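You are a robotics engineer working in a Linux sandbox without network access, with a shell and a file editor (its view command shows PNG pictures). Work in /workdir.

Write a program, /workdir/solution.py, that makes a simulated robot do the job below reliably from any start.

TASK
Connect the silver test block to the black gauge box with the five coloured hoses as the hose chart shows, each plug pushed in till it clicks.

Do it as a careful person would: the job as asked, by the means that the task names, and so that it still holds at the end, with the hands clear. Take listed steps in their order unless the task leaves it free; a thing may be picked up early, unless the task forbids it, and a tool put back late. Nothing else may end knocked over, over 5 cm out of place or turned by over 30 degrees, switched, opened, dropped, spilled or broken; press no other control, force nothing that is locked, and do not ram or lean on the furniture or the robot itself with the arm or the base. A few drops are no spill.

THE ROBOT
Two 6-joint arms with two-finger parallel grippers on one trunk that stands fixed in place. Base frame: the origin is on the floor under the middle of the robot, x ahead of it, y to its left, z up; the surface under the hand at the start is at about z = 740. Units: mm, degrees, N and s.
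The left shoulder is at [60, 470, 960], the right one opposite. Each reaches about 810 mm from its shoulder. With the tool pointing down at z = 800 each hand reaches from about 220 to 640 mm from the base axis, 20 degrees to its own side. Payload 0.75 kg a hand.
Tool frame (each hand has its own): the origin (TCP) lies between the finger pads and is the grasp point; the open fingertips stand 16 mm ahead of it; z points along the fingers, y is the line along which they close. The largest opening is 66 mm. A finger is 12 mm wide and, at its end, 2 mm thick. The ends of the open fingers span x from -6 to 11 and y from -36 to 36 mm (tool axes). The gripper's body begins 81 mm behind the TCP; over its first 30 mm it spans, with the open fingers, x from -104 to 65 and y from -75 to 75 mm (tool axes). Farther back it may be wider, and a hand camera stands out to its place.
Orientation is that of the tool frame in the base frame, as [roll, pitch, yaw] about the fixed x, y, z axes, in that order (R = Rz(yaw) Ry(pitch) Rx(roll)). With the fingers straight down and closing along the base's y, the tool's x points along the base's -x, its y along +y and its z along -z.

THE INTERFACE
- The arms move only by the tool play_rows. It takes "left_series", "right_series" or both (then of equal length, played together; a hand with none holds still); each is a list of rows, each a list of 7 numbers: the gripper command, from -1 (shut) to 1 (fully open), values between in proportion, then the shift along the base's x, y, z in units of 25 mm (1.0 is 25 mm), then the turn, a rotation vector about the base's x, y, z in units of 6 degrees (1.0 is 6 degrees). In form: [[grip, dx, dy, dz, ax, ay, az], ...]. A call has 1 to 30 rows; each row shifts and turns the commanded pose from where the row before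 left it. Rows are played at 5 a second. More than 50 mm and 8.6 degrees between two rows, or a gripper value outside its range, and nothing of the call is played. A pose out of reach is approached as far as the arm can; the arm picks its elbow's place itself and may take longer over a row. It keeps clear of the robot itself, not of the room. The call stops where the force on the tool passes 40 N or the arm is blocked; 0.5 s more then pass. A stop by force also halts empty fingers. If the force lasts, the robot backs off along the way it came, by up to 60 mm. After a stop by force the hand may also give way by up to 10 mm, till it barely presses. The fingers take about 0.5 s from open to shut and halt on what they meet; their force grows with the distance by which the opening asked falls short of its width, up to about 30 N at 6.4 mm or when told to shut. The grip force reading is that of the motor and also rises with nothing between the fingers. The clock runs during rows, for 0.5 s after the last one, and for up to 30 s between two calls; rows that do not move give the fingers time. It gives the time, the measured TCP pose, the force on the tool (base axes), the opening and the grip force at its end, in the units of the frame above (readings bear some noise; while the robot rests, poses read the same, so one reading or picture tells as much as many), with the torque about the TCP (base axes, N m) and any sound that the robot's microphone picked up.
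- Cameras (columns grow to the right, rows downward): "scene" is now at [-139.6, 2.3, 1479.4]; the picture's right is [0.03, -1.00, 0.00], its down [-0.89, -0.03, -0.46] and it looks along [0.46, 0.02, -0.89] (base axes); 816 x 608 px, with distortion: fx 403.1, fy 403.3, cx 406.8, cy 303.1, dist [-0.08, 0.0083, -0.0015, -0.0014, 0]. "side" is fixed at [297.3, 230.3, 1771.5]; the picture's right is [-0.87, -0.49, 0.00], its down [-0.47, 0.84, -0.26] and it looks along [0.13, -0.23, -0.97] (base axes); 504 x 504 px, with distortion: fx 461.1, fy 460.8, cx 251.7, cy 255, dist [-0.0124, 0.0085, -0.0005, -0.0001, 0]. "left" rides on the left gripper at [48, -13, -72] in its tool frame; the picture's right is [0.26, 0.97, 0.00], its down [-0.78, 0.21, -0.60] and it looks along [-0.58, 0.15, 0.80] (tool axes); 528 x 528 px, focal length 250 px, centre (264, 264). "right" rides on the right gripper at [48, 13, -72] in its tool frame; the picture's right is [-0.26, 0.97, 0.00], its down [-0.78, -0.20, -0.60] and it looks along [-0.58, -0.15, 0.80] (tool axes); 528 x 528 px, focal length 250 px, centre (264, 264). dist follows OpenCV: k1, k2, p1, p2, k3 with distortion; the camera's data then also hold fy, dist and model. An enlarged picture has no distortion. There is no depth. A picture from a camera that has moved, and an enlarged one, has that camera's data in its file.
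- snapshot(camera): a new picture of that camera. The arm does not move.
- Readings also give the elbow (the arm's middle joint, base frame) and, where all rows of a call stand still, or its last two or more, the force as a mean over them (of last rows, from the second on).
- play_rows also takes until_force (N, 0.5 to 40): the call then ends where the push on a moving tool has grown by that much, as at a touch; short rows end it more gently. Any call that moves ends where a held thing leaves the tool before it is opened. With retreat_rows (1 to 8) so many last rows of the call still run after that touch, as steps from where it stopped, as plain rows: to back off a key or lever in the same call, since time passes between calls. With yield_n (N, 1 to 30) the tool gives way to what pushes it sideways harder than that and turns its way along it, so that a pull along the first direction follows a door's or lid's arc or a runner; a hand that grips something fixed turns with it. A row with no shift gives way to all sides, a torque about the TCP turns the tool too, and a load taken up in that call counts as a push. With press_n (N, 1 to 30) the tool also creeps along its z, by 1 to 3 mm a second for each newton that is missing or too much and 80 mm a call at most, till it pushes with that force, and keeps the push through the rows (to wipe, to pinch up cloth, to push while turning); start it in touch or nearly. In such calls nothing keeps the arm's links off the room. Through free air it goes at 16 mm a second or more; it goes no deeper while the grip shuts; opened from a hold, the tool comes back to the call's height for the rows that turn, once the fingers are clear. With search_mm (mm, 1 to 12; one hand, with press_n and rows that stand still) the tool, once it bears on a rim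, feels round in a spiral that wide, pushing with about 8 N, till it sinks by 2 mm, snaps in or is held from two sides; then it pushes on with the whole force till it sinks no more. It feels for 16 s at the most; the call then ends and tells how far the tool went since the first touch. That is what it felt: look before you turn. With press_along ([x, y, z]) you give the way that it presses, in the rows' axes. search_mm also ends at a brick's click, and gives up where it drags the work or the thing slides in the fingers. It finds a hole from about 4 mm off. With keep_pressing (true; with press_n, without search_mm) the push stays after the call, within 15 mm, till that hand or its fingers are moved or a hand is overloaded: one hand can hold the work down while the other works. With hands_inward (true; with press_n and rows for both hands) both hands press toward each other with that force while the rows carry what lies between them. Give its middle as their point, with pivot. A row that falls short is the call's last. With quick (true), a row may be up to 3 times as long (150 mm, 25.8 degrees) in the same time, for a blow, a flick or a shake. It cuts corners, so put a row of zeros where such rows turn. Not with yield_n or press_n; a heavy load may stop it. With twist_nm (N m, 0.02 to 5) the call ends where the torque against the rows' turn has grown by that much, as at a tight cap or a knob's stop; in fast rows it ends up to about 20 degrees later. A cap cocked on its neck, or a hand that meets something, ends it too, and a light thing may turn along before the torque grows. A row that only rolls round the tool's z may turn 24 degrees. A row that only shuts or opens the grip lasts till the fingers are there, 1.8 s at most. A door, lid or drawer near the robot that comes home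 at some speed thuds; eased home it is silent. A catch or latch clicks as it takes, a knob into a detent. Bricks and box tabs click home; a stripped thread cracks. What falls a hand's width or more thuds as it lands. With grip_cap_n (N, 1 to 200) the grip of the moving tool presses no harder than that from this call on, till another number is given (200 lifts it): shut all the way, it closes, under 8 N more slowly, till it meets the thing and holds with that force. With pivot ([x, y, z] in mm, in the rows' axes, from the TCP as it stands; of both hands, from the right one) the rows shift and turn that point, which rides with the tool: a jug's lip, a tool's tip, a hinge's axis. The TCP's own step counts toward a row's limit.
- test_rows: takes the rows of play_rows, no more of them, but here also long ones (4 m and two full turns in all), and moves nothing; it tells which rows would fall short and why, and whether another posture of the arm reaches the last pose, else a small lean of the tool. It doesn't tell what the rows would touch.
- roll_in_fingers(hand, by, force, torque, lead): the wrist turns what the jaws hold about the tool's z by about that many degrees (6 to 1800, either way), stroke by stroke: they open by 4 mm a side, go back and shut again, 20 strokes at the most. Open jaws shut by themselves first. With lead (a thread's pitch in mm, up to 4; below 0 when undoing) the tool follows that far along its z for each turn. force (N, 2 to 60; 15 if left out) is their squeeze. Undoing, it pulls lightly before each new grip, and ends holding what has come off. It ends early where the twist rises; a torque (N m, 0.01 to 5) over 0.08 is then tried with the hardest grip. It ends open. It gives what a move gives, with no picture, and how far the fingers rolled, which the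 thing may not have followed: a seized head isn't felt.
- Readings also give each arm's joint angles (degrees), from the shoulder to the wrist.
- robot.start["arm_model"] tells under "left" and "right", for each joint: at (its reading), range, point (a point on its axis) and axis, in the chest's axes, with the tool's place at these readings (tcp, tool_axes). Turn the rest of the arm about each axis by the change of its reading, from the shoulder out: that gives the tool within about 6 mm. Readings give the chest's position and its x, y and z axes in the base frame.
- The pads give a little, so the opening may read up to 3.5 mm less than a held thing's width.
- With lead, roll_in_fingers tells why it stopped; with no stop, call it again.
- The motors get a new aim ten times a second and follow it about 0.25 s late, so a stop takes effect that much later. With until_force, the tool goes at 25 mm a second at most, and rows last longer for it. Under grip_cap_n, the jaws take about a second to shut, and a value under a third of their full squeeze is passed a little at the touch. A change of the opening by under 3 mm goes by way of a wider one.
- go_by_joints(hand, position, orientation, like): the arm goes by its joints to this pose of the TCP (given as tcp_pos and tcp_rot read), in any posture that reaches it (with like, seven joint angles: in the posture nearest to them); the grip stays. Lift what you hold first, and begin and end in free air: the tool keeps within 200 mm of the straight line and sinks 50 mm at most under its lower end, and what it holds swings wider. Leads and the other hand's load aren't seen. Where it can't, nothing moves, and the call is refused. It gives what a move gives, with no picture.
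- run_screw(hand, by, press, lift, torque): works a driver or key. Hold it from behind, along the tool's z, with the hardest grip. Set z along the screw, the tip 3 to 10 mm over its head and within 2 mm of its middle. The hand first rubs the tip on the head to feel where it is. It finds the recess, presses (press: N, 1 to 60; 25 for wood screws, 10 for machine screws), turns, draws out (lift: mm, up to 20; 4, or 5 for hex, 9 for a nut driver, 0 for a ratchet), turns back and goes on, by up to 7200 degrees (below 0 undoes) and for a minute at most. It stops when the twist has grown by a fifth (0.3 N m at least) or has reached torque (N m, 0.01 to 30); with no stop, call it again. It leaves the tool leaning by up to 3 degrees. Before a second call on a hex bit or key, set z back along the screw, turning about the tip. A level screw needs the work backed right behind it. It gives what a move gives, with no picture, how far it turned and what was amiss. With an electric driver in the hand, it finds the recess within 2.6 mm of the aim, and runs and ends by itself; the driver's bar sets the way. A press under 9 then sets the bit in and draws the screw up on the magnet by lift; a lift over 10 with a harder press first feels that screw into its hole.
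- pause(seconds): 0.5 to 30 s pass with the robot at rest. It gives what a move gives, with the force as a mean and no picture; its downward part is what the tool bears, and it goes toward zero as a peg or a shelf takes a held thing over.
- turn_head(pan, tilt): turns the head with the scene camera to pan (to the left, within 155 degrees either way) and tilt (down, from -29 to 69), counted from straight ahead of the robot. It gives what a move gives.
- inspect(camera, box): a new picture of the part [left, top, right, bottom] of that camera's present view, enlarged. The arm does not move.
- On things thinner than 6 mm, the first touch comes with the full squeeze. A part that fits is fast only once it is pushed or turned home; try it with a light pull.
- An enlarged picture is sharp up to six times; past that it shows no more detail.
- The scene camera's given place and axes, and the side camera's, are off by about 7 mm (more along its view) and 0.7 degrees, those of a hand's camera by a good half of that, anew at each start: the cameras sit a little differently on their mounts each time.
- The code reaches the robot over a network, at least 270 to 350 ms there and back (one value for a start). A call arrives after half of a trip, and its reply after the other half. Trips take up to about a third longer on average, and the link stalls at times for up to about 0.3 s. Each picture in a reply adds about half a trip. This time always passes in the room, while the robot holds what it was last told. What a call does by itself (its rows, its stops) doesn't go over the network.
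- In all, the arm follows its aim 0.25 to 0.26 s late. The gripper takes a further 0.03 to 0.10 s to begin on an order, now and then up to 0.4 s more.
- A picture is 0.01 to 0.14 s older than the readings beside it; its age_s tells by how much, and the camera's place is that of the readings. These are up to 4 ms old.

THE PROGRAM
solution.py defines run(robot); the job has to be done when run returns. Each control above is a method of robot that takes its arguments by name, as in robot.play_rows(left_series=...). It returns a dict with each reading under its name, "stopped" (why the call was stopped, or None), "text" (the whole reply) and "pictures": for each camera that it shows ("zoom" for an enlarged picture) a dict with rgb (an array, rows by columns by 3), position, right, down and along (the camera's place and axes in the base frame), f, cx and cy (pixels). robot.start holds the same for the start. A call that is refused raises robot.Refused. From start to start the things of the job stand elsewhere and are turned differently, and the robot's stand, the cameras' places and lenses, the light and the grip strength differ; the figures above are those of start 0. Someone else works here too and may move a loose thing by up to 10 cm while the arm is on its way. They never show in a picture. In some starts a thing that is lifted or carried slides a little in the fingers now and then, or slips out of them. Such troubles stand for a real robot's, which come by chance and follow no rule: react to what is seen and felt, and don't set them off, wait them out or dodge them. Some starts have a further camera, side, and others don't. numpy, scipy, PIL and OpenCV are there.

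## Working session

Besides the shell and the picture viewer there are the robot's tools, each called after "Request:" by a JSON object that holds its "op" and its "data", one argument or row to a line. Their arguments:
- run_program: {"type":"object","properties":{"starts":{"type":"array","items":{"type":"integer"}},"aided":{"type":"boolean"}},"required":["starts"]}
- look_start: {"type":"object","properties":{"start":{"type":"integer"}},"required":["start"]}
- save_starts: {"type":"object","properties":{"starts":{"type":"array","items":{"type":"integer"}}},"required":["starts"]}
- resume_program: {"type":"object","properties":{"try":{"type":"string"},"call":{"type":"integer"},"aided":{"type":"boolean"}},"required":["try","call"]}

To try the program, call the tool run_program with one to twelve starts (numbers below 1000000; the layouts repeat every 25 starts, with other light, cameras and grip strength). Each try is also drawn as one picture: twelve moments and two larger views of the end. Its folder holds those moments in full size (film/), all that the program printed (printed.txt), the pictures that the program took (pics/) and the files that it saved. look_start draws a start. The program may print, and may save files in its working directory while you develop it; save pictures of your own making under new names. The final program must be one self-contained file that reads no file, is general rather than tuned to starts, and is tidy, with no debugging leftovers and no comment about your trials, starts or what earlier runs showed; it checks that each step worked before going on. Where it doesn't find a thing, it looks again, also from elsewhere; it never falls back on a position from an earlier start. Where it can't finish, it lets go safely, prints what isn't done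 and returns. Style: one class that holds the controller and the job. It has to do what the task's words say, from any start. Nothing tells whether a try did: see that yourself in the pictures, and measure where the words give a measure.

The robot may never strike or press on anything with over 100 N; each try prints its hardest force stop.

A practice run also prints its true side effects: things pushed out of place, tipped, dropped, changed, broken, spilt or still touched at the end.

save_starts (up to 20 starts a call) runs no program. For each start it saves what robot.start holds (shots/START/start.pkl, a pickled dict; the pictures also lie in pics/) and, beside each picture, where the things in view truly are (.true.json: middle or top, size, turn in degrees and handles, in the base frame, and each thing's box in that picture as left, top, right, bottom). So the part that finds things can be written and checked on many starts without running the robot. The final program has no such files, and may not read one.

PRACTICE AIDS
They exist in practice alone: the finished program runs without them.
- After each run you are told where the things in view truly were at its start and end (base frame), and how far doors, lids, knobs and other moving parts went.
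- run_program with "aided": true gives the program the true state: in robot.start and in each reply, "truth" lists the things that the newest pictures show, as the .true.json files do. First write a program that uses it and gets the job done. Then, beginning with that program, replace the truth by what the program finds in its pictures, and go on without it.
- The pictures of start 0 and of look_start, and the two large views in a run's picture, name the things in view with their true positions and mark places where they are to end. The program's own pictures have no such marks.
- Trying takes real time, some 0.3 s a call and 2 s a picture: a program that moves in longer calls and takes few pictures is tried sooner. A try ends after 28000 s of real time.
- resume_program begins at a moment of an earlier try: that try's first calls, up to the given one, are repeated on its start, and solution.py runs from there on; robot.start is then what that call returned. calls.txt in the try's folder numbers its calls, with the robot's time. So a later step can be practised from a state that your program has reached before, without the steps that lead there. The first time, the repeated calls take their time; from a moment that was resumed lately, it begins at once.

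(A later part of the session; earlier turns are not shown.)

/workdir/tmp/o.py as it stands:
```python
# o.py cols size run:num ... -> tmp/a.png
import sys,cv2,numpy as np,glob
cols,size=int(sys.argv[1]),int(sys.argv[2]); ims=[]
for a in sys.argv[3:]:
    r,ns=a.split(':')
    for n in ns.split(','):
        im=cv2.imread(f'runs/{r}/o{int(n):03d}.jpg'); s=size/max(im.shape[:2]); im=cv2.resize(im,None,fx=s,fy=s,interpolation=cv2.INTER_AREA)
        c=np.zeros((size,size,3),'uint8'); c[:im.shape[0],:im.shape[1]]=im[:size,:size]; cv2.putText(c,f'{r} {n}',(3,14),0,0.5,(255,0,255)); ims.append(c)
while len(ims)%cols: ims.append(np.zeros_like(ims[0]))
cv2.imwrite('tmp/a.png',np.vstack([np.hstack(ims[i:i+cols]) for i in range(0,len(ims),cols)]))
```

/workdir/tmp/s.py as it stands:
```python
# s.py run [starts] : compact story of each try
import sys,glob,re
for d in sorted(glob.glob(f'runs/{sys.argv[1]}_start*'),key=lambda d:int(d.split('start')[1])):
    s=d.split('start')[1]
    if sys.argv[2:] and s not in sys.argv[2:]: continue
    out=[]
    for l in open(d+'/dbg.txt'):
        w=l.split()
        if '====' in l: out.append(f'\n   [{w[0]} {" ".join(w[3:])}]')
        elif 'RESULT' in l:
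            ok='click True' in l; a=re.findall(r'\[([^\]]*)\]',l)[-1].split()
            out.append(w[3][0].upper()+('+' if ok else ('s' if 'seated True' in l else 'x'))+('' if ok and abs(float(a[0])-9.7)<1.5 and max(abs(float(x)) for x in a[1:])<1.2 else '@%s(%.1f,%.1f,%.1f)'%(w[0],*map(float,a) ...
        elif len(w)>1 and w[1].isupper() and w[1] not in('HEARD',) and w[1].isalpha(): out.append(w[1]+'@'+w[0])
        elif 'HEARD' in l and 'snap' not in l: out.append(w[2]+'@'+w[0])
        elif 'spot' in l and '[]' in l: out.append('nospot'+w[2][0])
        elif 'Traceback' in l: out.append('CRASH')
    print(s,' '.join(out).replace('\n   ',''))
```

```bash
cd /workdir; sed -n 540,1075p src/d_job.py; cat src/dev.py; cat build.sh
```

```text
        return [hand for hand in hands if np.any(off[hand] > [8, 6, 5])]

    def check_hold(self, hand, colour, view=None):
        """Measures where the plug sits in the fingers, and tells whether it can be plugged in so."""
        gap, last = self.reply[f"{hand}_finger_gap"], self.held[hand]
        last.deep = last.firm = False
        if not 12 < gap < 17.5:
            note("EMPTY", hand, gap)  #dbg
            return False
        view = view or self.look(hand, IN_HAND + lattice([-26, 26], [-12, 12], [-8, 10]))
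        plug = fit_plug(view, colour, last.pos, last.axes)
        if plug.quality < max(0.6, last.quality - 0.05):
            sought = seek_plug(view, colour, IN_HAND + [0, 0, 2], tool_axes(0, PITCH).T, 9, [0], range(-44, 21, 4))
            plug = max(plug, sought, key=lambda found: found.quality)
        note("held", hand, plug.pos, "pitch", self.pitch_in_hand(plug), "yaw", np.degrees(plug.axes[1, 0]), "q", plug.quality, "gap", gap); shot(view, plug)  #dbg
        if plug.quality > 0.45:
            plug.deep = plug.pos[2] < FINGER_TIP + 1.5
            plug.firm = plug.deep and 14 < self.pitch_in_hand(plug) < 42
            self.held[hand] = plug
        if not self.held[hand].firm: note("BADHOLD", hand)  #dbg
        return self.held[hand].firm

    @staticmethod
    def pitch_in_hand(plug):
        return np.degrees(np.arcsin(plug.axes[2, 0]))

    def spot_plugs(self, colour, plugs):
        """Takes the hands above the plugs, turned like them; returns the hands that do not see theirs."""
        askew = list(plugs)
        for _ in range(2):
            self.hover({hand: (plugs[hand].pos, plugs[hand].yaw, plugs[hand].pitch) for hand in askew})
            unseen = [hand for hand in askew if not self.spot_plug(hand, colour, plugs[hand])]
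            if unseen:
                return unseen
            askew = [hand for hand in askew if plugs[hand].seen.axes[:, 0] @ heading(plugs[hand].yaw)[:, 0] < 0.8]
            if not askew:
                break
            for hand in askew:
                plugs[hand].yaw = yaw_of(plugs[hand].seen.axes[:, 0])
        return askew

    def lift(self, colour, plugs, height, singly):
        """Grips and lifts the plugs; returns the hands whose hold is poor, and puts down theirs singly or all."""
        self.relax(plugs)
        self.grip(plugs, 0)
        low, high, leaning = {}, {}, {}
        for hand, plug in plugs.items():
            # A leaning hand first draws its plug to where it could be gripped upright.
            (pos, axes), way = self.pose[hand], plug.seen.axes[:, 0]
            side = np.cross(UP, way)
            leaning[hand] = axes[:, 2] @ side
            low[hand] = pos - 115 * leaning[hand] * side - 5 * way + 5 * UP, axes
            high[hand] = low[hand][0] + (height - 5) * (UP - way / 4), axes
            self.held[hand] = SimpleNamespace(pos=IN_HAND, axes=tool_axes(0, plug.pitch).T, quality=1)
        self.move(low, high, step=12)
        for hand in plugs:
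            self.check_hold(hand, colour)
        # A plug that is only tilted is taken along all the same, to be gripped anew in the open.
        failed = [hand for hand in plugs if not self.held[hand].deep
                  or (abs(leaning[hand]) > 0.1 and self.held[hand].pos[2] > FINGER_TIP - 0.7)]
        given_up = failed if singly or not failed else list(plugs)
        self.let_go([hand for hand in given_up if self.reply[f"{hand}_finger_gap"] < 3])
        loaded = {hand: low[hand] for hand in given_up if hand in self.held}
        if loaded:
            self.move(loaded, step=15)
            self.let_go(list(loaded))
        return failed

    def pick(self, colour, plugs, height=45.0, singly=False):
        """Takes up these plugs, one with each hand, and unless singly either all or none; False if none."""
        for hand, plug in plugs.items():
            plug.pitch = self.grip_pitch(hand, colour, plug) or PITCH
            if plug.pitch < 20: note("LOWPITCH", hand, plug.pitch)  #dbg
        failed = self.spot_plugs(colour, plugs) or self.approach(colour, plugs) or self.close_in(colour, plugs)
        if failed:
            self.let_go(list(plugs))
        else:
            failed = self.lift(colour, plugs, height, singly)
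        if failed: note("MISSED", failed)  #dbg
        self.misses.update((colour, hand) for hand in failed)
        return bool(self.held)

    def let_go(self, hands, back=0.0):
        """Opens the fingers and draws them off, also back from the pin's side."""
        if not hands:
            return
        self.grip(hands, GRASP_OPENING)
        for hand in hands:
            self.held.pop(hand, None)
        self.move({hand: (self.pose[hand][0] + self.pose[hand][1] @ [back, 0, -55], self.pose[hand][1])
                   for hand in hands}, step=15)

    # ------------------------------------------------------------ making room

    def room_for_plug(self, hands, colour, spots, yaws):
        """Scores spots by how far a plug would lie from other hoses and from danger, within reach of these hands."""
        bench = self.bench
        own, usable = ndimage.binary_dilation(bench.maps[colour] > 0.4, disc(4)), bench.safe & bench.roomy
        room = (np.minimum(ndimage.distance_transform_edt(usable & (bench.bare | own)), 40)
                + 4 * np.minimum(ndimage.distance_transform_edt(usable), 25))
        axes = tool_axes(yaws, PITCH)
        ways = unit(axes[..., 2] * [1, 1, 0])
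        score = np.min([room[cell_of(spots + k * ways)] for k in (-20, 0, 20, 35)], 0)
        for hand in hands:
            score -= 0.5 * np.maximum(0, wrist_span(self.arms[hand], spots, axes) - (LONGEST_SPAN - 45))
        return score

    def clear_spot(self, hand, colour, stub=0.0, far_end=None, across=False):
        """Place and yaw at which a hand lets go so that the plug, stub from its fingers, lies free on its side."""
        other, now = OTHER[hand], self.pose[hand][0] - self.offset[hand]
        taker = other if across else hand
        x, y, outward = lattice(range(280, 521, 10), range(-20, 360, 10), range(80, -101, -30)).T
        spots, yaws = np.c_[x, SIDE[taker] * y, np.full(len(x), LYING_Z)], SIDE[taker] * outward
        places = spots - stub * heading(yaws)[..., 0]
        score = self.room_for_plug((hand, taker), colour, spots, yaws) + np.minimum(0.1 * outward, 0.4 * outward)
        score -= 0.05 * distance(spots, [340, 200 * SIDE[taker]]) + np.maximum(0, 270 - places[:, 0])
        if other in self.held or (colour, other) in self.latched:
            anchor = self.pose[other][0] if other in self.held else self.socket(other, colour)
            score -= 3 * np.maximum(0, distance(places, anchor) + stub - (HOSE_LENGTH - 60))
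        elif far_end is not None:
            # The stiff hose sweeps the bench as it turns, and pushes its other plug on, which must stay on the bench.
            beyond = far_end + np.outer(range(200), unit(far_end - now[:2]))
            leeway = np.cumprod(ndimage.binary_erosion(self.bench.safe, disc(12))[cell_of(beyond)]).sum()
            score -= 2 * np.maximum(0, distance(now, far_end) - max(10, leeway - 20) - distance(places, far_end))
            turns = (yaws - yaw_of(-self.pose[hand][1][:, 0]) + 180) % 360 - 180
            score -= 0.6 * np.maximum(0, abs(turns) - 30) + 0.1 * abs(distance(places, now) - 70)
        return places[score.argmax()], yaws[score.argmax()]

    def lay_down(self, hand, place, yaw):
        """Puts down the plug or hose that the hand holds, at a surveyed place."""
        if self.reply[f"{hand}_finger_gap"] > 1.5:
            pitch = np.clip(self.pitch_in_hand(self.held[hand]), -10, 30) if hand in self.held else HOSE_PITCH
            note("LAY", hand, place, yaw)  #dbg
            start, spot, axes = self.pose[hand][0], place + self.offset[hand] * [1, 1, 0], tool_axes(yaw, pitch)
            height = np.clip(0.5 * distance(spot, start), 45, 90)
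            lifted = start + 0.3 * height * unit((spot - start) * [1, 1, 0]) + UP * max(0, spot[2] + height - start[2])
            if self.move({hand: (lifted, self.pose[hand][1])}, {hand: (spot + height * UP, axes)}, step=20):
                self.move({hand: (spot + 14 * UP, axes)}, step=15)
            else:
                self.move({hand: (np.r_[self.pose[hand][0][:2], CARRY_Z], self.pose[hand][1])}, step=15)
        self.let_go([hand])

    def twisted_ends(self, hoses):
        """For loose hoses that are wound round each other: the ends on top, each with the spot that unwinds it."""
        loose = [colour for colour in hoses if len(self.open_ends(colour)) == 2]
        for colour, other in permutations(loose, 2):
            upper, lower = hoses[colour], hoses[other]
            if other not in upper.under or colour not in lower.under:
                continue
            for hand, plug in upper.plugs.items():
                pivot, last = (places[np.argmax(SIDE[hand] * places[:, 1])]
                               for places in (upper.under[other], lower.under[colour]))
                between = upper.course[(upper.course[:, 1] - pivot[1]) * (upper.course[:, 1] - last[1]) < 0]
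                if SIDE[hand] * (last - pivot)[1] < 20 or not self.graspable(hand, plug, self.latched):
                    continue
                stub, yaws = distance(plug.pos, pivot), yaw_of(plug.pos[:2] - pivot) + np.arange(-60, 61, 2)
                spots = np.r_[pivot, LYING_Z] + 0.97 * stub * heading(yaws)[..., 0]
                beside, ahead = (places - lower.course[cdist(places, lower.course).argmin(1)]
                                 for places in (between, spots[:, :2]))
                score = (self.room_for_plug([hand], colour, spots, yaws) - 0.2 * distance(spots, plug.pos)
                         - 4 * np.maximum(0, 32 - ahead @ unit(beside.mean(0))) - np.maximum(0, 250 - spots[:, 0]))
                best = score.argmax()
                note("twist", colour, other, hand, pivot, last, beside.mean(0), stub, spots[best], yaws[best], score[best])  #dbg
                if score[best] > 50:
                    yield SimpleNamespace(colour=colour, hand=hand, plug=plug, spot=spots[best], yaw=yaws[best],
                                          score=score[best] - 0.1 * stub)

    def untwist(self, hoses):
        """Takes half a turn out of two hoses, since one would drag the other along; False if none need it."""
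        end = max(self.twisted_ends(hoses), key=lambda end: end.score, default=None)
        if end and self.pick(end.colour, {end.hand: end.plug}, height=30):
            note("UNTWIST", end.colour, end.hand)  #dbg
            self.lay_down(end.hand, end.spot, end.yaw)
        return bool(end)

    def room_on_hose(self, maps, colour):
        """How far each cell of this hose is from the other colours; zero off the hose."""
        others = np.max([maps[other] for other in COLOURS if other != colour], 0) > 0.5
        others = cv2.morphologyEx(others.astype(np.uint8), cv2.MORPH_OPEN, disc(1)) > 0
        return np.minimum(ndimage.distance_transform_edt(~others), 22) * (thin_parts(maps[colour]) > 0.5)

    def spot_hose(self, hand, colour, guess, direction):
        """Place and direction of a free part of the hose near guess, from a hand above it; or None."""
        _, corner, tones = self.look_down(hand, guess, 45)
        room = self.room_on_hose({other: likeness(tones, other) for other in COLOURS}, colour)
        cells = np.argwhere(room > 0)
        if len(cells) < 50:
            return None
        best = cells[np.argmax(room[tuple(cells.T)] - 0.4 * distance(cells + corner, guess))]
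        near = cells[distance(cells, best) < 12]
        along = np.r_[np.linalg.svd(near - near.mean(0), full_matrices=False)[2][0], 0]
        note("take", hand, near.mean(0) + corner - guess[:2], yaw_of(along), room[tuple(best)])  #dbg
        return np.r_[near.mean(0) + corner, guess[2]], along * np.sign(along @ direction)

    def take_hose(self, hand, colour, place, direction):
        """Grips the hose near this surveyed place; False if the fingers did not get it alone."""
        self.hover({hand: (place, yaw_of(direction), HOSE_PITCH)})
        seen = place + self.offset[hand], direction
        for height in (30, 7):
            seen = self.spot_hose(hand, colour, *seen)
            goal = seen and self.grasp_pose(hand, place, *seen, HOSE_PITCH)
            if not goal:
                return False
            self.opening[hand] = NARROW_OPENING
            self.move({hand: (goal.pos + height * UP, goal.axes)}, step=12)
        for opening in (12, 0):
            self.touch(hand, -UP, 25)
            self.relax([hand])
            self.grip([hand], opening)
        note("took", self.reply[f"{hand}_finger_gap"], self.reply[f"{hand}_ft_force"], self.pose[hand][0] - goal.pos)  #dbg
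        return 2 < self.reply[f"{hand}_finger_gap"] < 9

    def haul_in(self, hand, stub):
        """Lifts a held hose's end that hangs over the edge onto the bench, and lays it down trailing."""
        (pos, axes), length = self.pose[hand], min(stub + 60, 220)
        middle = np.mean([box.pos - 100 * box.axes[:, 0] for box in self.boxes.values()], 0)
        top = pos + 0.75 * length * (unit((middle - pos) * [1, 1, 0]) + UP)
        note("HAUL", hand, stub)  #dbg
        self.move({hand: (top, axes)}, step=15)
        self.lay_down(hand, np.array([top[0], top[1] - 0.6 * length * SIDE[hand], LYING_Z]), 90 * SIDE[hand])

    def fetch(self, hand, colour, hose):
        """Draws a plug that cannot be gripped into the open by its hose; False if no part of it is free."""
        course = hose.course if hand == "left" else hose.course[::-1]
        unseen = 0 if hand in hose.plugs else max(0, HOSE_LENGTH + 25 * len(self.open_ends(colour)) - length_of(course))
        room = self.room_on_hose(self.bench.maps, colour)[cell_of(course)]
        stubs = np.r_[0, np.cumsum(distance(course[1:], course[:-1]))] + unseen
        usable = [i for i in range(5, len(course) - 5, 4) if stubs[i] > 45 and room[i] > 8 and course[i][0] > 205]
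        wanted = 45 + 35 * (self.fumbles[colour, hand] % 4)
        for i in sorted(usable, key=lambda i: abs(stubs[i] - wanted) - 8 * room[i] + 5 * max(0, 245 - course[i][0]))[:16]:
            place, direction = np.r_[course[i], HOSE_Z], np.r_[unit(course[i - 5] - course[i + 5]), 0]
            if self.grasp_pose(hand, place, place + self.offset[hand], direction, HOSE_PITCH):
                note("FETCH", hand, colour, course[i], stubs[i], room[i])  #dbg
                if self.take_hose(hand, colour, place, direction):
                    if hand in hose.hanging:
                        self.haul_in(hand, stubs[i])
                    else:
                        self.lay_down(hand, *self.clear_spot(hand, colour, min(stubs[i], 300), course[-1]))
                    self.misses[colour, hand] = 0
                else:
                    note("FUMBLED")  #dbg
                    self.let_go([hand])
                    self.fumbles[colour, hand] += 1
< truncated lines 244-326 >
...[hand], axes, 60, self.sight_line(hand))
            ready[hand] = np.r_[pos[:2], CARRY_Z], axes
        now = {hand: self.pose[hand] for hand in ready}
        if len(ready) == 2 and not hose.load:
            # High and near the robot, other loops slide off it; laid down going forward, it pushes none away.
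            stages = [{hand: (np.r_[max(pos[0] - 30, 260), pos[1], BENCH + 140], axes) for hand, (pos, axes) in now.items()},
                      {hand: (np.r_[np.clip(pos[0], 260, 300), pos[1], BENCH + 280], axes) for hand, (pos, axes) in now.items()},
                      {hand: (np.r_[max(pos[0] - 150, 270), pos[1], BENCH + 230], axes) for hand, (pos, axes) in ready.items()}]
        else:
            stages = [{hand: (np.r_[(pos[:2] * 3 + ready[hand][0][:2]) / 4, BENCH + 130], axes)
                       for hand, (pos, axes) in now.items()},
                      {hand: (pos + [-40, 0, 55], axes) for hand, (pos, axes) in ready.items()}]
        if self.move(*stages, ready, step=25):
            return True
        lost = [hand for hand in ready if self.reply[f"{hand}_finger_gap"] < 3]
        self.let_go(lost)
        return bool(lost) and (not self.held or self.carry(colour, hose))

    def find_socket(self, hand, colour, guess, spread, reach):
        """Measures plug and socket in one picture, and from the socket the tool's true axes."""
        pos, axes = self.pose[hand]
        box, plug = self.boxes[hand], self.held[hand]
        near = (guess - pos) @ axes @ self.skew[hand]
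        view = self.look(hand, np.vstack([plug.pos + lattice([-16, 22], [-9, 9], [-9, 9]),
                                          near + (11 + reach / 2) * lattice([0], [-1, 1], [-1, 1])]))
        if not self.check_hold(hand, colour, view):
            return None
        plug = self.held[hand]
        self.hide_fingers(view, hand)
        for length, radius in ((13.0, 8.7), (PIN_TIP, 3.2)):
            rims = [heading(0, range(0, 360, 30)) @ [x, 0, radius] for x in (0, length)]
            hide(view, np.vstack(rims) @ plug.axes.T + plug.pos)
        pos, axes = self.pose[hand]
        true_axes = axes @ self.skew[hand]
        found = fit(view, socket_outline, likeness(view.tones, "brass"), (guess - pos) @ true_axes,
                    true_axes.T @ box.axes, [spread] * 3 + [min(spread / 2, 4)] * 3, reach)
        note("socket", hand, "q", found.quality, "shown", found.shown, "sd", found.sd[:3], np.degrees(found.sd[3:]), "rel", plug.axes.T @ (found.pos - plug.pos)); shot(view, found)  #dbg
        if found.quality < 0.3 or found.shown < 0.25:
            return None
        true_axes = box.axes @ found.axes.T
        self.skew[hand] = axes.T @ true_axes
        note("   at", pos + true_axes @ found.pos, pos + true_axes @ found.pos - guess, "skew", np.degrees(turn_between(np.eye(3), self.skew[hand])))  #dbg
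        return pos + true_axes @ found.pos

    def true_axes(self, hand):
        return self.pose[hand][1] @ self.skew[hand]

    def mouth(self, hand, socket):
        """Where the tool is when the pin is at the mouth of the socket."""
        plug = self.held[hand]
        return socket - self.true_axes(hand) @ (plug.pos + PIN_TIP * plug.axes[:, 0])

    def line_up(self, hand, colour, farther):
        """Brings the pin just before its socket, taken to be farther off than it looks; returns its place."""
        guess, inward = self.socket(hand, colour) + self.offset[hand], self.boxes[hand].axes[:, 0]
        socket = None
        for aside in (0, 10, -10):
            self.move(*({hand: self.facing(hand, guess, self.true_axes(hand), gap, self.sight_line(hand) + aside)}
                        for gap in (52, 38)), step=10)
            socket = self.find_socket(hand, colour, guess, 10, 16)
            if socket is not None or not self.held[hand].firm:
                break
        if socket is None:
            return None
        self.offset[hand] = self.offset[hand] + socket - guess
        self.move({hand: self.facing(hand, socket, self.true_axes(hand), 22, 0.6 * self.sight_line(hand))}, step=4)
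        socket = self.find_socket(hand, colour, socket, 3, 4)
        if socket is None:
            return None
        self.move({hand: self.facing(hand, socket, self.true_axes(hand), 14)}, step=4)
        self.glide(hand, self.mouth(hand, socket) - 10 * inward)
        closer = self.find_socket(hand, colour, socket, 1.2, 0)
        if not self.held[hand].firm:
            return None
        socket = socket if closer is None else closer
        sight = socket - self.pose[hand][0] - self.true_axes(hand) @ self.camera[hand].pos
        socket = socket + farther * sight / (sight @ inward)
        for gap in (7, 4.5, 2.5, 1):
            self.glide(hand, self.mouth(hand, socket) - gap * inward)
        note("lined", self.boxes[hand].axes.T @ self.true_axes(hand) @ self.held[hand].axes[:, 0] * 57.3, "q", np.degrees(self.joints[hand]))  #dbg
        return socket

    def astray(self, hand, socket):
        """Depth of the pin, and how far it is to the left of and above the socket's axis."""
        return (self.pose[hand][0] - self.mouth(hand, socket)) @ self.boxes[hand].axes

    def slide_in(self, hand, socket):
        """Slides the pin in as far as the catch with a few newtons; returns the depth at which it first stuck."""
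        inward, clicks = self.boxes[hand].axes[:, 0], self.clicks
        force, short, stuck = 0.0, 0.0, SEAT
        for _ in range(14):
            depth = self.astray(hand, socket)[0]
            change = self.joint_step(hand, (2 - 0.9 * short) * inward)
            force += 0.8 * short
            aim = self.aim[hand] + change if short else self.step_aim(hand, change)[0]
            if not self.pull_joints({hand: aim + self.load(hand, 0.8 * short * inward)}):
                break
            short = np.clip(2 + depth - self.astray(hand, socket)[0], 0.01, 2)
            stuck = min(stuck, depth) if short > 1.5 else stuck
            note("  slide F %.1f" % force, self.astray(hand, socket), "lead", np.degrees(self.aim[hand] - self.joints[hand]), self.reply[hand + "_ft_force"], self.reply.get("heard") or "")  #dbg
            if self.clicks > clicks or force > 6 or self.astray(hand, socket)[0] > SEAT + 2 - 1.75 * short:
                break
        return stuck

    def press_home(self, hand, socket):
        """Raises the push step by step till the catch clicks."""
        inward, clicks, start = self.boxes[hand].axes[:, 0], self.clicks, self.astray(hand, socket)[0]
        for _ in range(8):
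            change = self.joint_step(hand, 0.4 * inward) + self.load(hand, 2 * inward)
            moving = self.pull_joints({hand: self.aim[hand] + change})
            note("  press", self.astray(hand, socket), "lead", np.degrees(self.aim[hand] - self.joints[hand]), self.reply[hand + "_ft_force"], self.reply.get("heard") or "")  #dbg
            if self.clicks > clicks or not moving or self.astray(hand, socket)[0] > start + 6:
                break

    def plug_in(self, hand, colour):
        """Latches the held plug in its socket and lets go of it; False if that did not work."""
        farther = 0.0
        for _ in range(3):
            clicks = self.clicks
            socket = self.line_up(hand, colour, farther)
            if socket is not None:
                stuck = self.slide_in(hand, socket)
                seated = self.astray(hand, socket)[0] > SEAT - 3
                if not seated:
                    farther += np.clip(stuck, -4, 2)
                elif self.clicks == clicks:
                    self.press_home(hand, socket)
                self.relax([hand])
                note("RESULT", colour, hand, "lean", self.posture(hand, colour), "stuck", stuck, "seated", seated, "click", self.clicks > clicks, self.astray(hand, socket))  #dbg
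                if self.clicks > clicks:
                    self.latched.add((colour, hand))
                    self.let_go([hand], back=8)
                    return True
            else: note("NOSOCKET", hand)  #dbg
            self.move({hand: (self.pose[hand][0] - 25 * self.boxes[hand].axes[:, 0], self.pose[hand][1])}, step=6)
            if not self.held[hand].firm:
                break
        return False

    # ------------------------------------------------------------ the whole job

    def graspable(self, hand, plug, latched):
        return any(self.grasps(hand, plug.pos, heading(plug.yaw)[:, 0], PITCH, latched))

    def next_hose(self, hoses):
        """The first hose of the order in which the hoses get least in each other's way."""
        outwards = -np.array([self.boxes[hand].axes[:2, 0] for hand in HANDS])
        costs = {}
        for first, hose in hoses.items():
            sockets = np.array([self.socket(hand, first)[:2] for hand in HANDS])
            loop = np.vstack([sockets + 15 * outwards, hose_loop(sockets + 38 * outwards, outwards)])
            doubt = 10 + 0.07 * cdist(loop, sockets).min(1)
            for later, other in hoses.items():
                gaps = [np.maximum(distance(loop, plug.pos) - 16, 0) for plug in other.plugs.values()]
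                blocked = sum(self.graspable(hand, plug, self.latched) and not self.graspable(
                    hand, plug, self.latched | {(first, end) for end in HANDS}) for hand, plug in other.plugs.items())
                costs[first, later] = (
                    sum(10 * np.exp(-0.5 * (gap / doubt) ** 2).max() for gap in gaps) + 20 * blocked
                    + sum(5 * (later in plug.near) for plug in hose.plugs.values()) + 9 * (later in hose.load)
                    + 12 * other.slipping + 3 * self.setbacks[first]
                    + 0.003 * (other.course[:, 0].mean() - hose.course[:, 0].mean()))
        order = min(permutations(hoses), key=lambda order: sum(
            costs[first, later] for i, first in enumerate(order) for later in order[i + 1:]))
        note("order", order, [round(costs[a, b], 1) for i, a in enumerate(order) for b in order[i + 1:]])  #dbg
        return order[0]

    def serve(self, colour, hose):
        """Connects a hose, or first frees it or brings an end of it to where its plug can be gripped."""
        note("==== connect", colour)  #dbg
        if hose.pinned:
            self.draw_out(colour, hose)
            return
        for hand in self.open_ends(colour):
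            free = hand in hose.plugs and self.grip_pitch(hand, colour, hose.plugs[hand])
            if (not free or self.misses[colour, hand] > 1) and self.fetch(hand, colour, hose):
                return
        if hose.plugs and self.pick(colour, hose.plugs, singly=hose.slipping) and self.carry(colour, hose):
            for hand in list(self.held):
                self.plug_in(hand, colour)
        for hand in list(self.held):
            self.lay_down(hand, *self.clear_spot(hand, colour))

    def run(self):
        self.calibrate()
        untwistings = 0
        for rounds_left in range(ROUNDS, -1, -1):
            self.park()
            if not self.survey():
                print("The test block or the gauge box is not to be found.")
                break
            if rounds_left == ROUNDS:
                self.sight_sockets()
            hoses = self.find_hoses() if rounds_left else {}
            if not hoses:
                break
            pinned = [colour for colour in hoses if hoses[colour].pinned]
            if not pinned and untwistings < UNTWISTINGS and self.untwist(hoses):
                untwistings += 1
                continue
            colour = pinned[0] if pinned else self.next_hose(hoses)
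            before = len(self.latched)
            self.serve(colour, hoses[colour])
            self.setbacks[colour] += 0.5 * (len(self.latched) == before)
        missing = [f"{colour} hose at the {BOX_NAME[hand]}" for colour in COLOURS for hand in self.open_ends(colour)]
        print("Not connected: " + ", ".join(missing) if missing else "All five hoses are connected.")


def run(robot):
    HoseJob(robot).run()


# ======== dev only
import pickle, traceback, os
np.set_printoptions(precision=2, suppress=True, linewidth=220)
cv2.setNumThreads(1)
_dbg = open('dbg.txt', 'w'); _job = []; _log = []; _shots = [0]
def note(*a):
    t = _job[0].reply['t'] if _job and hasattr(_job[0], 'reply') else 0
    print('%5.1f' % t, *[('%.2f' % x if isinstance(x, (float, np.floating)) else x) for x in a], file=_dbg, flush=True)
def shot(view, found):
    im = np.clip(255 * (view.rgb / 255) ** 0.7, 0, 255).astype('uint8')
    edge = cv2.morphologyEx(view.clear, cv2.MORPH_GRADIENT, np.ones((2, 2))) > 0
    im[edge] = (0, 160, 255)
    for u, w in zip(project(view, found.points @ found.axes.T + found.pos), found.support):
        cv2.circle(im, tuple(np.round(u * 8).astype(int).tolist()), 10, (255, 0, 255) if w > 0.25 else (255, 255, 0), -1, cv2.LINE_AA, 3)
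    _shots[0] += 1
    cv2.imwrite('o%03d.jpg' % _shots[0], im[:, :, ::-1], [1, 85]); print('      -> o%03d' % _shots[0], file=_dbg)
def peeked(views):
    V = [SimpleNamespace(**{**vars(v), 'tones': v.rgb}) for v in views]
    _shots[0] += 1; im = top_view(V, LYING_Z)[::-1, ::-1, ::-1]
    cv2.imwrite('o%03d.jpg' % _shots[0], np.clip(255 * (im / 255) ** 0.8, 0, 255).astype('uint8')); note('PEEK'); print('      -> o%03d' % _shots[0], file=_dbg)
_kept = []; _zooms = [0]
def keep(view, *args):
    _kept.append((_zooms[0] - 1, _job[0].reply['t'], {h: _job[0].reply[h + '_finger_gap'] for h in HANDS}, dict(_job[0].mat), view.pos, view.axes, view.f, view.centre, bool(view.clear.min() < 1), args))
class _Robot:
    def __init__(s, r): s._r = r; s.start = r.start; s.Refused = r.Refused; s.n = 0
    def __getattr__(s, name):
        def call(**kw):
            r = getattr(s._r, name)(**kw); s.n += 1; _zooms[0] += name == 'inspect'
            rec = {k: v for k, v in r.items() if k not in ('pictures', 'text')}
            rec['pics'] = {k: {a: b for a, b in p.items() if a != 'rgb'} for k, p in (r.get('pictures') or {}).items()}
            _log.append((name, kw, rec))
            if r.get('heard'): note('HEARD', r['heard'], 'call', s.n)
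            if name == 'test_rows' and 'every row is in reach' not in r['text']: note('test_rows:', r['text'][:200].replace('\n', ' '))
            return r
        return call
def run(robot):
    job = HoseJob.__new__(HoseJob); _job.append(job)
    try:
        job.__init__(_Robot(robot)); job.run()
    except Exception:
        print(traceback.format_exc()[-900:]); note(traceback.format_exc())
    finally:
        pickle.dump(_kept, open('kept.pkl', 'wb'))
        pickle.dump((robot.start['arm_model'], _log), open('log.pkl', 'wb'))
#!/bin/bash
# usage: build.sh [final | "python overrides"]
cd /workdir
if [ "$1" = final ]; then cat src/a_head.py src/b_geo.py src/c_vis.py src/d_job.py | grep -v '#dbg' > solution.py
else cat src/a_head.py src/b_geo.py src/c_vis.py src/d_job.py src/dev.py > solution.py; echo -e "$1" >> solution.py; fi
python3 -m py_compile solution.py && wc -l solution.py
```

```bash
cd /workdir; sed -n 262,306p src/d_job.py; echo ...; sed -n 780,868p src/d_job.py
```

```text
            views = [make_view(picture, self.mat["scene"]) for picture in pictures]
            boxes = {hand: find_box(views, hand) for hand in HANDS}
            if all(boxes.values()):
                self.boxes, self.views, self.bench = boxes, views, map_bench(views, boxes)
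                tones = top_view(views, SOCKET_Z)
                self.latched = {end for end in self.latched if self.in_socket(tones, *end)}
                return True
            del self.camera["scene"]
        return False

    def look_behind_stand(self):
        """Maps the bench anew, with the hand cameras for the near part that the robot's stand hides."""
        self.opening = dict.fromkeys(HANDS, FULL_OPENING)
        self.move({hand: (np.array([295, 200 * SIDE[hand], BENCH + 190]), tool_axes(0, -5)) for hand in HANDS})
        views = list(self.views)
        for hand in HANDS:
            view = self.hide_fingers(self.look(hand), hand)
            pos, axes = self.pose[hand][0] - self.offset[hand], self.true_axes(hand)
            view.pos, view.axes = pos + axes @ view.pos, axes @ view.axes
            hide(view, lattice([310, 900], [-800, 800], [LYING_Z]))
            hide(view, lattice([150, 400], [0, -300 * SIDE[hand]], [LYING_Z]))
            views.append(view)
        self.bench = map_bench(views, self.boxes)
        peeked(views)  #dbg
        self.park()

    def sight_sockets(self):
        """Relates each hand's readings to the survey, by the row of sockets that it serves."""
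        hands = list(HANDS)
        for back, height in ((40, 95), (10, 110), (70, 100)):
            if hands:
                self.move({hand: (box.pos + box.axes @ [-back, 0, height], tool_axes(yaw_of(box.axes[:, 0]), PITCH))
                           for hand, box in self.boxes.items() if hand in hands})
            for hand in list(hands):
                view, box = self.hide_fingers(self.look(hand), hand), self.boxes[hand]
                pos, axes = self.pose[hand]
                row = find_row(view, SOCKET_PITCH[hand], (box.pos - pos) @ axes, axes.T @ box.axes)
                if row:
                    self.skew[hand] = turn_onto(row[1], box.axes[:, 1] @ axes)
                    self.offset[hand] = pos + self.true_axes(hand) @ row[0] - box.pos
                    note("offset", hand, self.offset[hand])  #dbg
                    hands.remove(hand)

    def socket(self, hand, colour):
        """The socket that the chart gives to this hose, as surveyed."""
...
                    note("FUMBLED")  #dbg
                    self.let_go([hand])
                    self.fumbles[colour, hand] += 1
                return True
        return False

    def take_dial(self, hand, dial, edge, tipping):
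        """Grips a dial from before and behind, to tip it round an edge; False if the fingers missed it."""
        arm, yaw = self.arms[hand], yaw_of(self.boxes["right"].axes[:, 0])
        leans = sorted(lattice(range(5, 46, 5), range(15, 41, 5)), key=np.linalg.norm)
        for twist, pitch in leans:
            axes = tool_axes(yaw - SIDE[hand] * (90 - twist), pitch)
            if all(wrist_span(arm, edge + rot @ (dial - edge), rot @ axes) < LONGEST_SPAN - 12
                   for rot in (np.eye(3), tipping)):
                break
        note("dial grip", twist, pitch)  #dbg
        corner = axes @ [7.0, 0, FINGER_TIP]
        self.opening[hand] = FULL_OPENING
        self.move({hand: (dial - corner - 80 * axes[:, 2] + 50 * UP, axes)})
        for back, height in ((30, 20), (8, 10)):
            self.move({hand: (dial - corner - back * axes[:, 2] + height * UP, axes)}, step=12)
            view = self.look_down(hand, dial, 45)[0]
            pos, now = self.pose[hand]
            found = find_dial(view, (dial - pos) @ now, now.T)
            if found is None:
                return False
            note("   moved", pos + now @ found - dial)  #dbg
            dial = pos + now @ found
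        self.opening[hand] = 60
        self.move(*({hand: (dial - corner + height * UP, axes)} for height in (5, -15)), step=6)
        note("down", self.pose[hand][0] + corner - dial, self.reply[hand + "_ft_force"])  #dbg
        self.relax([hand])
        self.grip([hand], 0)
        return 44 < self.reply[f"{hand}_finger_gap"] < 50

    def draw_out(self, colour, hose):
        """Draws the hose out by its left plug while the right hand tips the gauge box off it."""
        box, free = self.boxes["right"], False
        if "left" not in hose.plugs or not self.pick(colour, {"left": hose.plugs["left"]}, height=15):
            return
        dial, lever, axis, angle, pull = DIAL, DIAL[0], -box.axes[:, 1], 28, ([-20, 200, 60], [-60, 380, 150])
        if hose.pinned.get("left", 0) < 8:
            # The hose runs under the front edge, so the box goes backward, by a dial clear of the chart.
            dial, lever, axis = DIAL - [0, SOCKET_PITCH["right"], 0], DIAL[0] - BOX_SIZE["right"][0], -axis
            angle, pull = 15, ([-160, -45, 50], [-180, 190, 70])
        dial, to_edge = box.pos + self.offset["right"] + box.axes @ dial, -box.axes @ [lever, 0, SOCKET_Z + DIAL[2] - BENCH]
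        if self.take_dial("right", dial, dial + to_edge, turn(axis * np.radians(angle))):
            (pos, upright), radius = self.pose["right"], 10 * UP - to_edge
            arc = SimpleNamespace(pivot=pos - radius, radius=radius, axis=axis, upright=upright, force=3.0)
            if self.swing("right", arc, angle):
                pos, axes = self.pose["left"]
                free = self.move(*({"left": (pos + shift, axes)} for shift in pull), step=15)
            if self.reply["right_finger_gap"] > 40:
                self.swing("right", arc, 0)
        self.relax(["right"])
        self.grip(["right"], 60)
        self.park(["right"])
        across = free and self.pose["left"][0][1] > 450
        if across:
            self.move({"left": (np.array([340, 600, BENCH + 300]), tool_axes(45, PITCH))},
                      {"left": (np.array([300, 250, BENCH + 230]), tool_axes(0, PITCH))})
        if free:
            self.lay_down("left", *self.clear_spot("left", colour, across=across))
        else:
            self.let_go(["left"])

    # ------------------------------------------------------------ plugging in

    def facing(self, hand, socket, true_axes, gap, aside=0.0):
        """The pose, as read, that holds the pin gap before the socket and aside of the line of sight."""
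        plug, inward = self.held[hand], self.boxes[hand].axes[:, 0]
        true_axes = turn_onto(true_axes @ plug.axes[:, 0], inward) @ true_axes
        tip = plug.pos + PIN_TIP * plug.axes[:, 0] + [0, aside, 0]
        return socket - gap * inward - true_axes @ tip, true_axes @ self.skew[hand].T

    def sight_line(self, hand):
        """How far aside of the pin a socket has to be for the camera to see it between the fingers."""
        eye = self.camera[hand].pos[1]
        return np.sign(eye) * np.clip(21 - 2.1 * abs(eye), -18, 0)

    def carry(self, colour, hose):
        """Takes the held plugs before their sockets; False if the hose caught on something."""
        ready = {}
        for hand in self.held:
            axes = tool_axes(yaw_of(self.boxes[hand].axes[:, 0]), *self.posture(hand, colour))
            pos, axes = self.facing(hand, self.socket(hand, colour) + self.offset[hand], axes, 60, self.sight_line(hand))
            ready[hand] = np.r_[pos[:2], CARRY_Z], axes
        now = {hand: self.pose[hand] for hand in ready}
        if len(ready) == 2 and not hose.load:
```

```bash
cd /workdir; python3 tmp/s.py 046 119 107 | sed 's/([^)]*)//g' | cut -c1-2500; grep -a "box " runs/046_start119/dbg.txt | tail -14
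```

```text
107 CROWDED@29.9 UNTWIST@55.9 LAY@55.9 UNTWIST@93.7 LAY@93.7 UNTWIST@132.6 LAY@132.6 UNTWIST@171.9 LAY@171.9 CROWDED@196.1 UNTWIST@219.7 LAY@219.7 [232.8 yellow] L+@302.2 R+@334.3 [342.5 red] L+ R+ [456.6 white] R+@528.5 L+ [567.2 green] R+ L+@672.8 [680.9 blue] BADHOLD@721.0 NOSOCKET@721.0 L+@752.7 LAY@756.6 [772.5 blue] MISSED@796.3 [806.5 blue] MISSED@830.5 [840.8 blue] FETCH@840.8 FUMBLED@871.4 [879.5 blue] FETCH@879.5 LAY@909.4 STOPPED@911.3 [921.2 blue] MISSED@937.2 [940.7 blue] MISSED@956.6
119 PEEK@25.1 [30.4 yellow] MISSED@54.3 PEEK@66.6 [72.0 yellow] STOPPED@139.5 LAY@152.9 PEEK@174.3 [179.8 red] R+ L+ PEEK@287.2 [292.4 white] L+@359.9 R+@392.1 PEEK@408.9 [414.4 blue] R+@474.3 L+ PEEK@519.6 [524.8 yellow] FETCH@524.8 LAY@551.6 PEEK@570.4 [575.3 green] R+@647.2 L+@677.7 [686.0 yellow] CROWDED@695.9 BADHOLD@720.6 MISSED@727.8 [731.6 yellow] FETCH@731.6 LAY@755.4 pop@758.4 GONE@767.9 [767.9 yellow] CROWDED@776.8 R+@834.7 BADHOLD@841.0 NOSOCKET@841.0 LAY@844.1 STOPPED@856.8
563.4 box left [484.25 225.  ] -5.70 1.10 1.57
563.4 box right [476.75 -88.75] 0.75 0.92 1.09
686.0 box left [484.25 225.  ] -5.70 1.11 1.59
686.0 box right [476.5  -88.75] 0.75 0.94 1.09
731.6 box left [484.25 225.  ] -5.70 1.11 1.58
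731.6 box right [476.5  -88.75] 0.75 0.94 1.10
767.9 box left [484.25 225.  ] -5.70 1.09 1.57
767.9 box right [476.5  -88.75] 0.75 0.95 1.10
856.8 box left [ 279.5  -386.75] 46.05 0.49 0.59
856.8 box right [474.5 -89. ] 0.45 0.81 0.91
861.4 box left [ 279.25 -384.25] 45.60 0.49 0.60
861.4 box right [475.25 -88.  ] 0.60 0.82 0.92
866.7 box left [ 278.25 -388.75] 46.80 0.49 0.59
866.7 box right [475.25 -90.  ] 0.75 0.79 0.90
```

```bash
cd /workdir; cat tmp/w.sh; tmp/w.sh 046_start119 730 870 'glide\|slide\|press\|box ' 200 | tail -70; ls runs/046_start119 | head -5; ls runs/046_start119/film
```

```text
#!/bin/bash
# w.sh run_start t0 t1 [exclude-regex]
awk -v a=$2 -v b=$3 '$1=="->"{if(p)printf " %s", $2; next} {p=($1>=a && $1<=b)} p{printf "\n%s",$0}' runs/$1/dbg.txt | grep -v "${4:- move \| glide \|  at }" | sed 's/np.float32//g; s/array//g; s/  */ /g' | cut -c1-${5:-170}
758.4 move left [289.82 228.84 793.5 ] err [19.88 4.16 5.9 ] [ 0.22 -2.24 -0.29]
758.4 HEARD pop call 527
760.2 move left [289.82 228.84 762.5 ] err [-16.82 -6.34 -4.2 ] [-0.16 1.43 0.84]
764.5 move left [275.04 213.25 812.98] err [-1.44 0.75 -1.98] [ 0.32 0.75 -0.07]
767.9 move left [300 470 980] err [-0.1 -1. 1.7] [-1.27 0.28 0.21]
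767.9 move right [ 300 -470 980] err [ 0. -1.7 -4. ] [ 0. 0.57 -0.2 ]
767.9 GONE green left 0.00
767.9 hose green 557 ['yellow'] [('left', ([377., 283.]), 40.0, (1.29), ['blue'])]
767.9 hose yellow 566 ['blue', 'green', 'red', 'white'] [('right', ([ 363., -187.]), -80.0, (1.32), []), ('left', ([394., 251.]), 0.0, (1.17), ['red'])]
767.9 order ('yellow', 'green') [np.float64(16.5)]
767.9 ==== connect yellow
767.9 grasp left [ 0.37 0. -0.93] 28.00
767.9 grasp right [ 0.07 -0.37 -0.93] 28.00
767.9 grasp right [ 0.07 -0.37 -0.93] 28.00
767.9 grasp left [ 0.37 0. -0.93] 28.00
776.8 move right [ 358.71 -162.6 823.5 ] err [-2.01 -3.9 -4.7 ] [-1.9 -0.16 0.32]
776.8 move left [378.65 262.29 823.5 ] err [-1.95 2.41 -5.4 ] [ 0.93 0.9 -0.23]
776.8 spot right [(([ 5.68, -4.63]), -90.0, (1.22), (0.67))]
776.8 lying right [ 366.99 -179.39 747.2 ] [-0.01 2.61 -2.39] yaw -87.55 rel [16.92 8.04 71.07] 23.84 q 0.76 o121
776.8 lying right [ 366.98 -179.26 747.34] [-0.02 2.74 -2.24] yaw 92.44 rel [16.98 8.04 70.88] -24.07 q 0.63 o122
776.8 spot left [(([-4.65, -1.29]), 10.0, (1.04), (0.83))]
776.8 lying left [384.95 260.87 748.07] [-4.05 -0.13 0.2 ] yaw 5.64 rel [16.78 -5.27 68.09] 26.30 q 0.62 o123
776.8 lying left [384.67 260.87 748.35] [-4.33 -0.13 0.48] yaw -174.34 rel [16.93 -5.28 67.73] -25.19 q 0.49 o124
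776.8 grasp left [ 0.29 0.03 -0.96] 28.00
776.8 grasp left [ 0.29 0.03 -0.96] 28.00
776.8 CROWDED left 0 {0: np.float64(68.0), 12: np.float64(374.0), 24: np.float64(417.0)}
776.8 grasp right [ 0.02 -0.37 -0.93] 28.00
776.8 grasp left [ 0.29 0.03 -0.96] 28.00
782.5 move right [ 366.51 -168.08 778.21] err [-0.31 0.28 -0.81] [-0.21 0.08 -0.09]
782.5 move left [376.44 260.03 779.96] err [-0.04 0.67 0.94] [-0.16 -0.36 0.2 ]
782.5 lying right [ 365.34 -180.91 746.15] [-1.66 -1.52 -1.04] yaw -87.42 rel [ 1.09 -1.32 33.81] 22.21 q 0.71 o125
782.5 lying left [386.52 260.54 748.71] [ 1.57 -0.34 0.64] yaw 5.82 rel [ 0.1 -0.98 33.38] 22.70 q 0.61 o126
790.5 grasp right [ 0.02 -0.37 -0.93] 28.00
790.5 grasp left [ 0.28 0.03 -0.96] 28.00
793.2 move right [ 365.2 -177.76 756.74] err [-1.5 -1.94 -0.44] [-0.25 -0.01 -0.08]
793.2 move left [384.37 260.32 761.54] err [ 1.93 -0.72 0.46] [ 0.02 -0.24 -0.12]
793.2 lying right [ 363.83 -181.23 745.51] [-1.51 -0.32 -0.64] yaw -87.31 rel [ 3.93 0.27 10.03] 22.20 q 0.69 o127
793.2 lying left [387.32 261.18 749.13] [0.81 0.64 0.42] yaw 5.97 rel [ 2.56 1.6 12.78] 22.22 q 0.57 o128
799.6 move right [ 363.63 -164.42 801.06] err [ 2.27 1.02 -1.36] [ 0.09 0.28 -0.01]
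799.6 move left [371.36 258.34 808.95] err [-2.26 1.56 -1.15] [0.23 0.53 0.28]
799.6 held right [ 3.77 -0.54 9.84] pitch 22.10 yaw 0.11 q 0.71 gap 15.50 o129
799.6 held left [ 2.07 0.38 12.83] pitch 21.29 yaw -1.04 q 0.59 gap 13.90 o130
806.9 move right [ 391.6 -185.32 825. ] err [-0.1 1.42 0.4 ] [0.15 2.28 0.23]
806.9 move left [391.9 191.17 825. ] err [ 1.5 -0.77 -0.2 ] [-0.22 -0.17 -0.29]
809.3 move right [ 413.6 -185.07 787.64] err [-1.1 -1.73 1.06] [-0.09 0.17 -0.04]
809.3 held right [ 3.7 -0.53 9.86] pitch 21.97 yaw -0.31 q 0.80 gap 15.50 o131
809.3 socket right q 0.72 shown 1.00 sd [0.53 0.06 0.23] [0.54 0.88 0.89] rel [63.23 -1.84 -0.94] o132
809.3 at [ 476.46 -188.23 777.23] [0.21 0.88 0.15] skew [1.37 1.56 2.84]
812.0 move right [ 429.75 -185.7 787.76] err [-1.65 0.4 -0.26] [ 0.18 -0.05 -0.35]
812.0 held right [ 3.72 -0.53 9.85] pitch 22.00 yaw -0.28 q 0.81 gap 15.50 o133
812.0 socket right q 0.71 shown 1.00 sd [0.36 0.06 0.17] [0.42 0.59 0.6 ] rel [48.35 -2.46 2.44] o134
812.0 at [ 477.02 -188.42 777.27] [ 0.56 -0.19 0.04] skew [1.34 1.84 2.68]
814.3 move right [ 438.38 -188.42 787.8 ] err [ 0.92 0.82 -0.7 ] [-0.06 0.15 0.3 ]
815.8 held right [ 3.74 -0.53 9.84] pitch 22.04 yaw -0.24 q 0.80 gap 15.50 o135
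815.8 socket right q 0.61 shown 0.76 sd [0.27 0.04 0.14] [0.37 0.49 0.43] rel [34.78 -0.48 0.05] o136
815.8 at [ 477.26 -188.91 777.56] [ 0.24 -0.49 0.28] skew [1.22 1.79 2.68]
821.4 lined [57.3 0.47 -0.25] q [ 41.2 31.12 104.79 -29.98 27.87 61.53]
832.3 HEARD snap call 582
834.7 RESULT yellow right lean [22. 0.] stuck 7.40 seated True click True [11.61 -0.52 -1.63]
838.6 move right [ 434.48 -190.86 833.7 ] err [0.22 1.46 0.7 ] [-0.37 0.07 0.04]
841.0 move left [413.8 189.05 788.09] err [-0.4 -0.05 -1.29] [-0.01 0.01 0.07]
841.0 held left [ 1.95 0.51 12.97] pitch 21.15 yaw -0.20 q 0.43 gap 13.90 o137
841.0 BADHOLD left
841.0 NOSOCKET left
844.1 move left [388.73 191.4 786.37] err [ 0.67 0.3 -0.47] [0.06 0.02 0.09]
844.1 LAY left [340. 170. 748.5] 80.00
848.8 move left [339.65 181.29 793.5 ] err [2.25 2.61 0.4 ] [ 2.37 -0.42 -0.2 ]
850.6 move left [339.65 181.29 762.5 ] err [-0.75 0.31 1.8 ] [-0.06 0.2 0.37]
854.9 move left [335.35 161.95 814.61] err [ 5.55 3.95 -5.41] [0.93 0.13 0.51]
856.8 STOPPED stopped in row 5 (left hand): the held thing left the tool; the commanded pose is now the measured one
calls.txt
dbg.txt
film
film.png
kept.pkl
00_0s.png
01_37s.png
02_72s.png
03_100s.png
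04_150s.png
05_225s.png
06_310s.png
07_432s.png
08_594s.png
09_696s.png
10_819s.png
11_868s.png
```

View /workdir/runs/046_start119/film/11_868s.png

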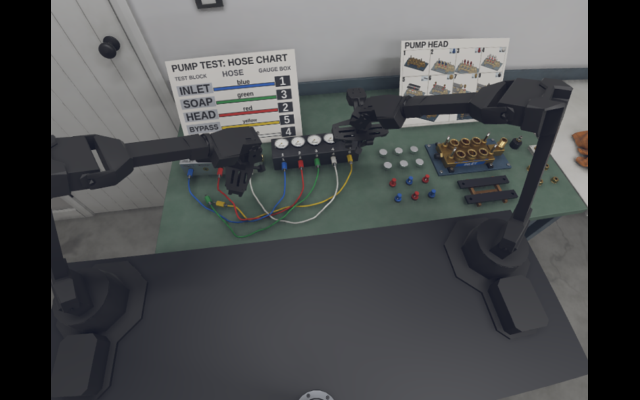

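```bash
cd /workdir; python3 tmp/sv.py 2 700 046_start119:174,520,563,686,731,767; cp tmp/a.png tmp/b.png; python3 tmp/o.py 4 350 046_start119:123,126,130,137
```

```text
(no output)
```

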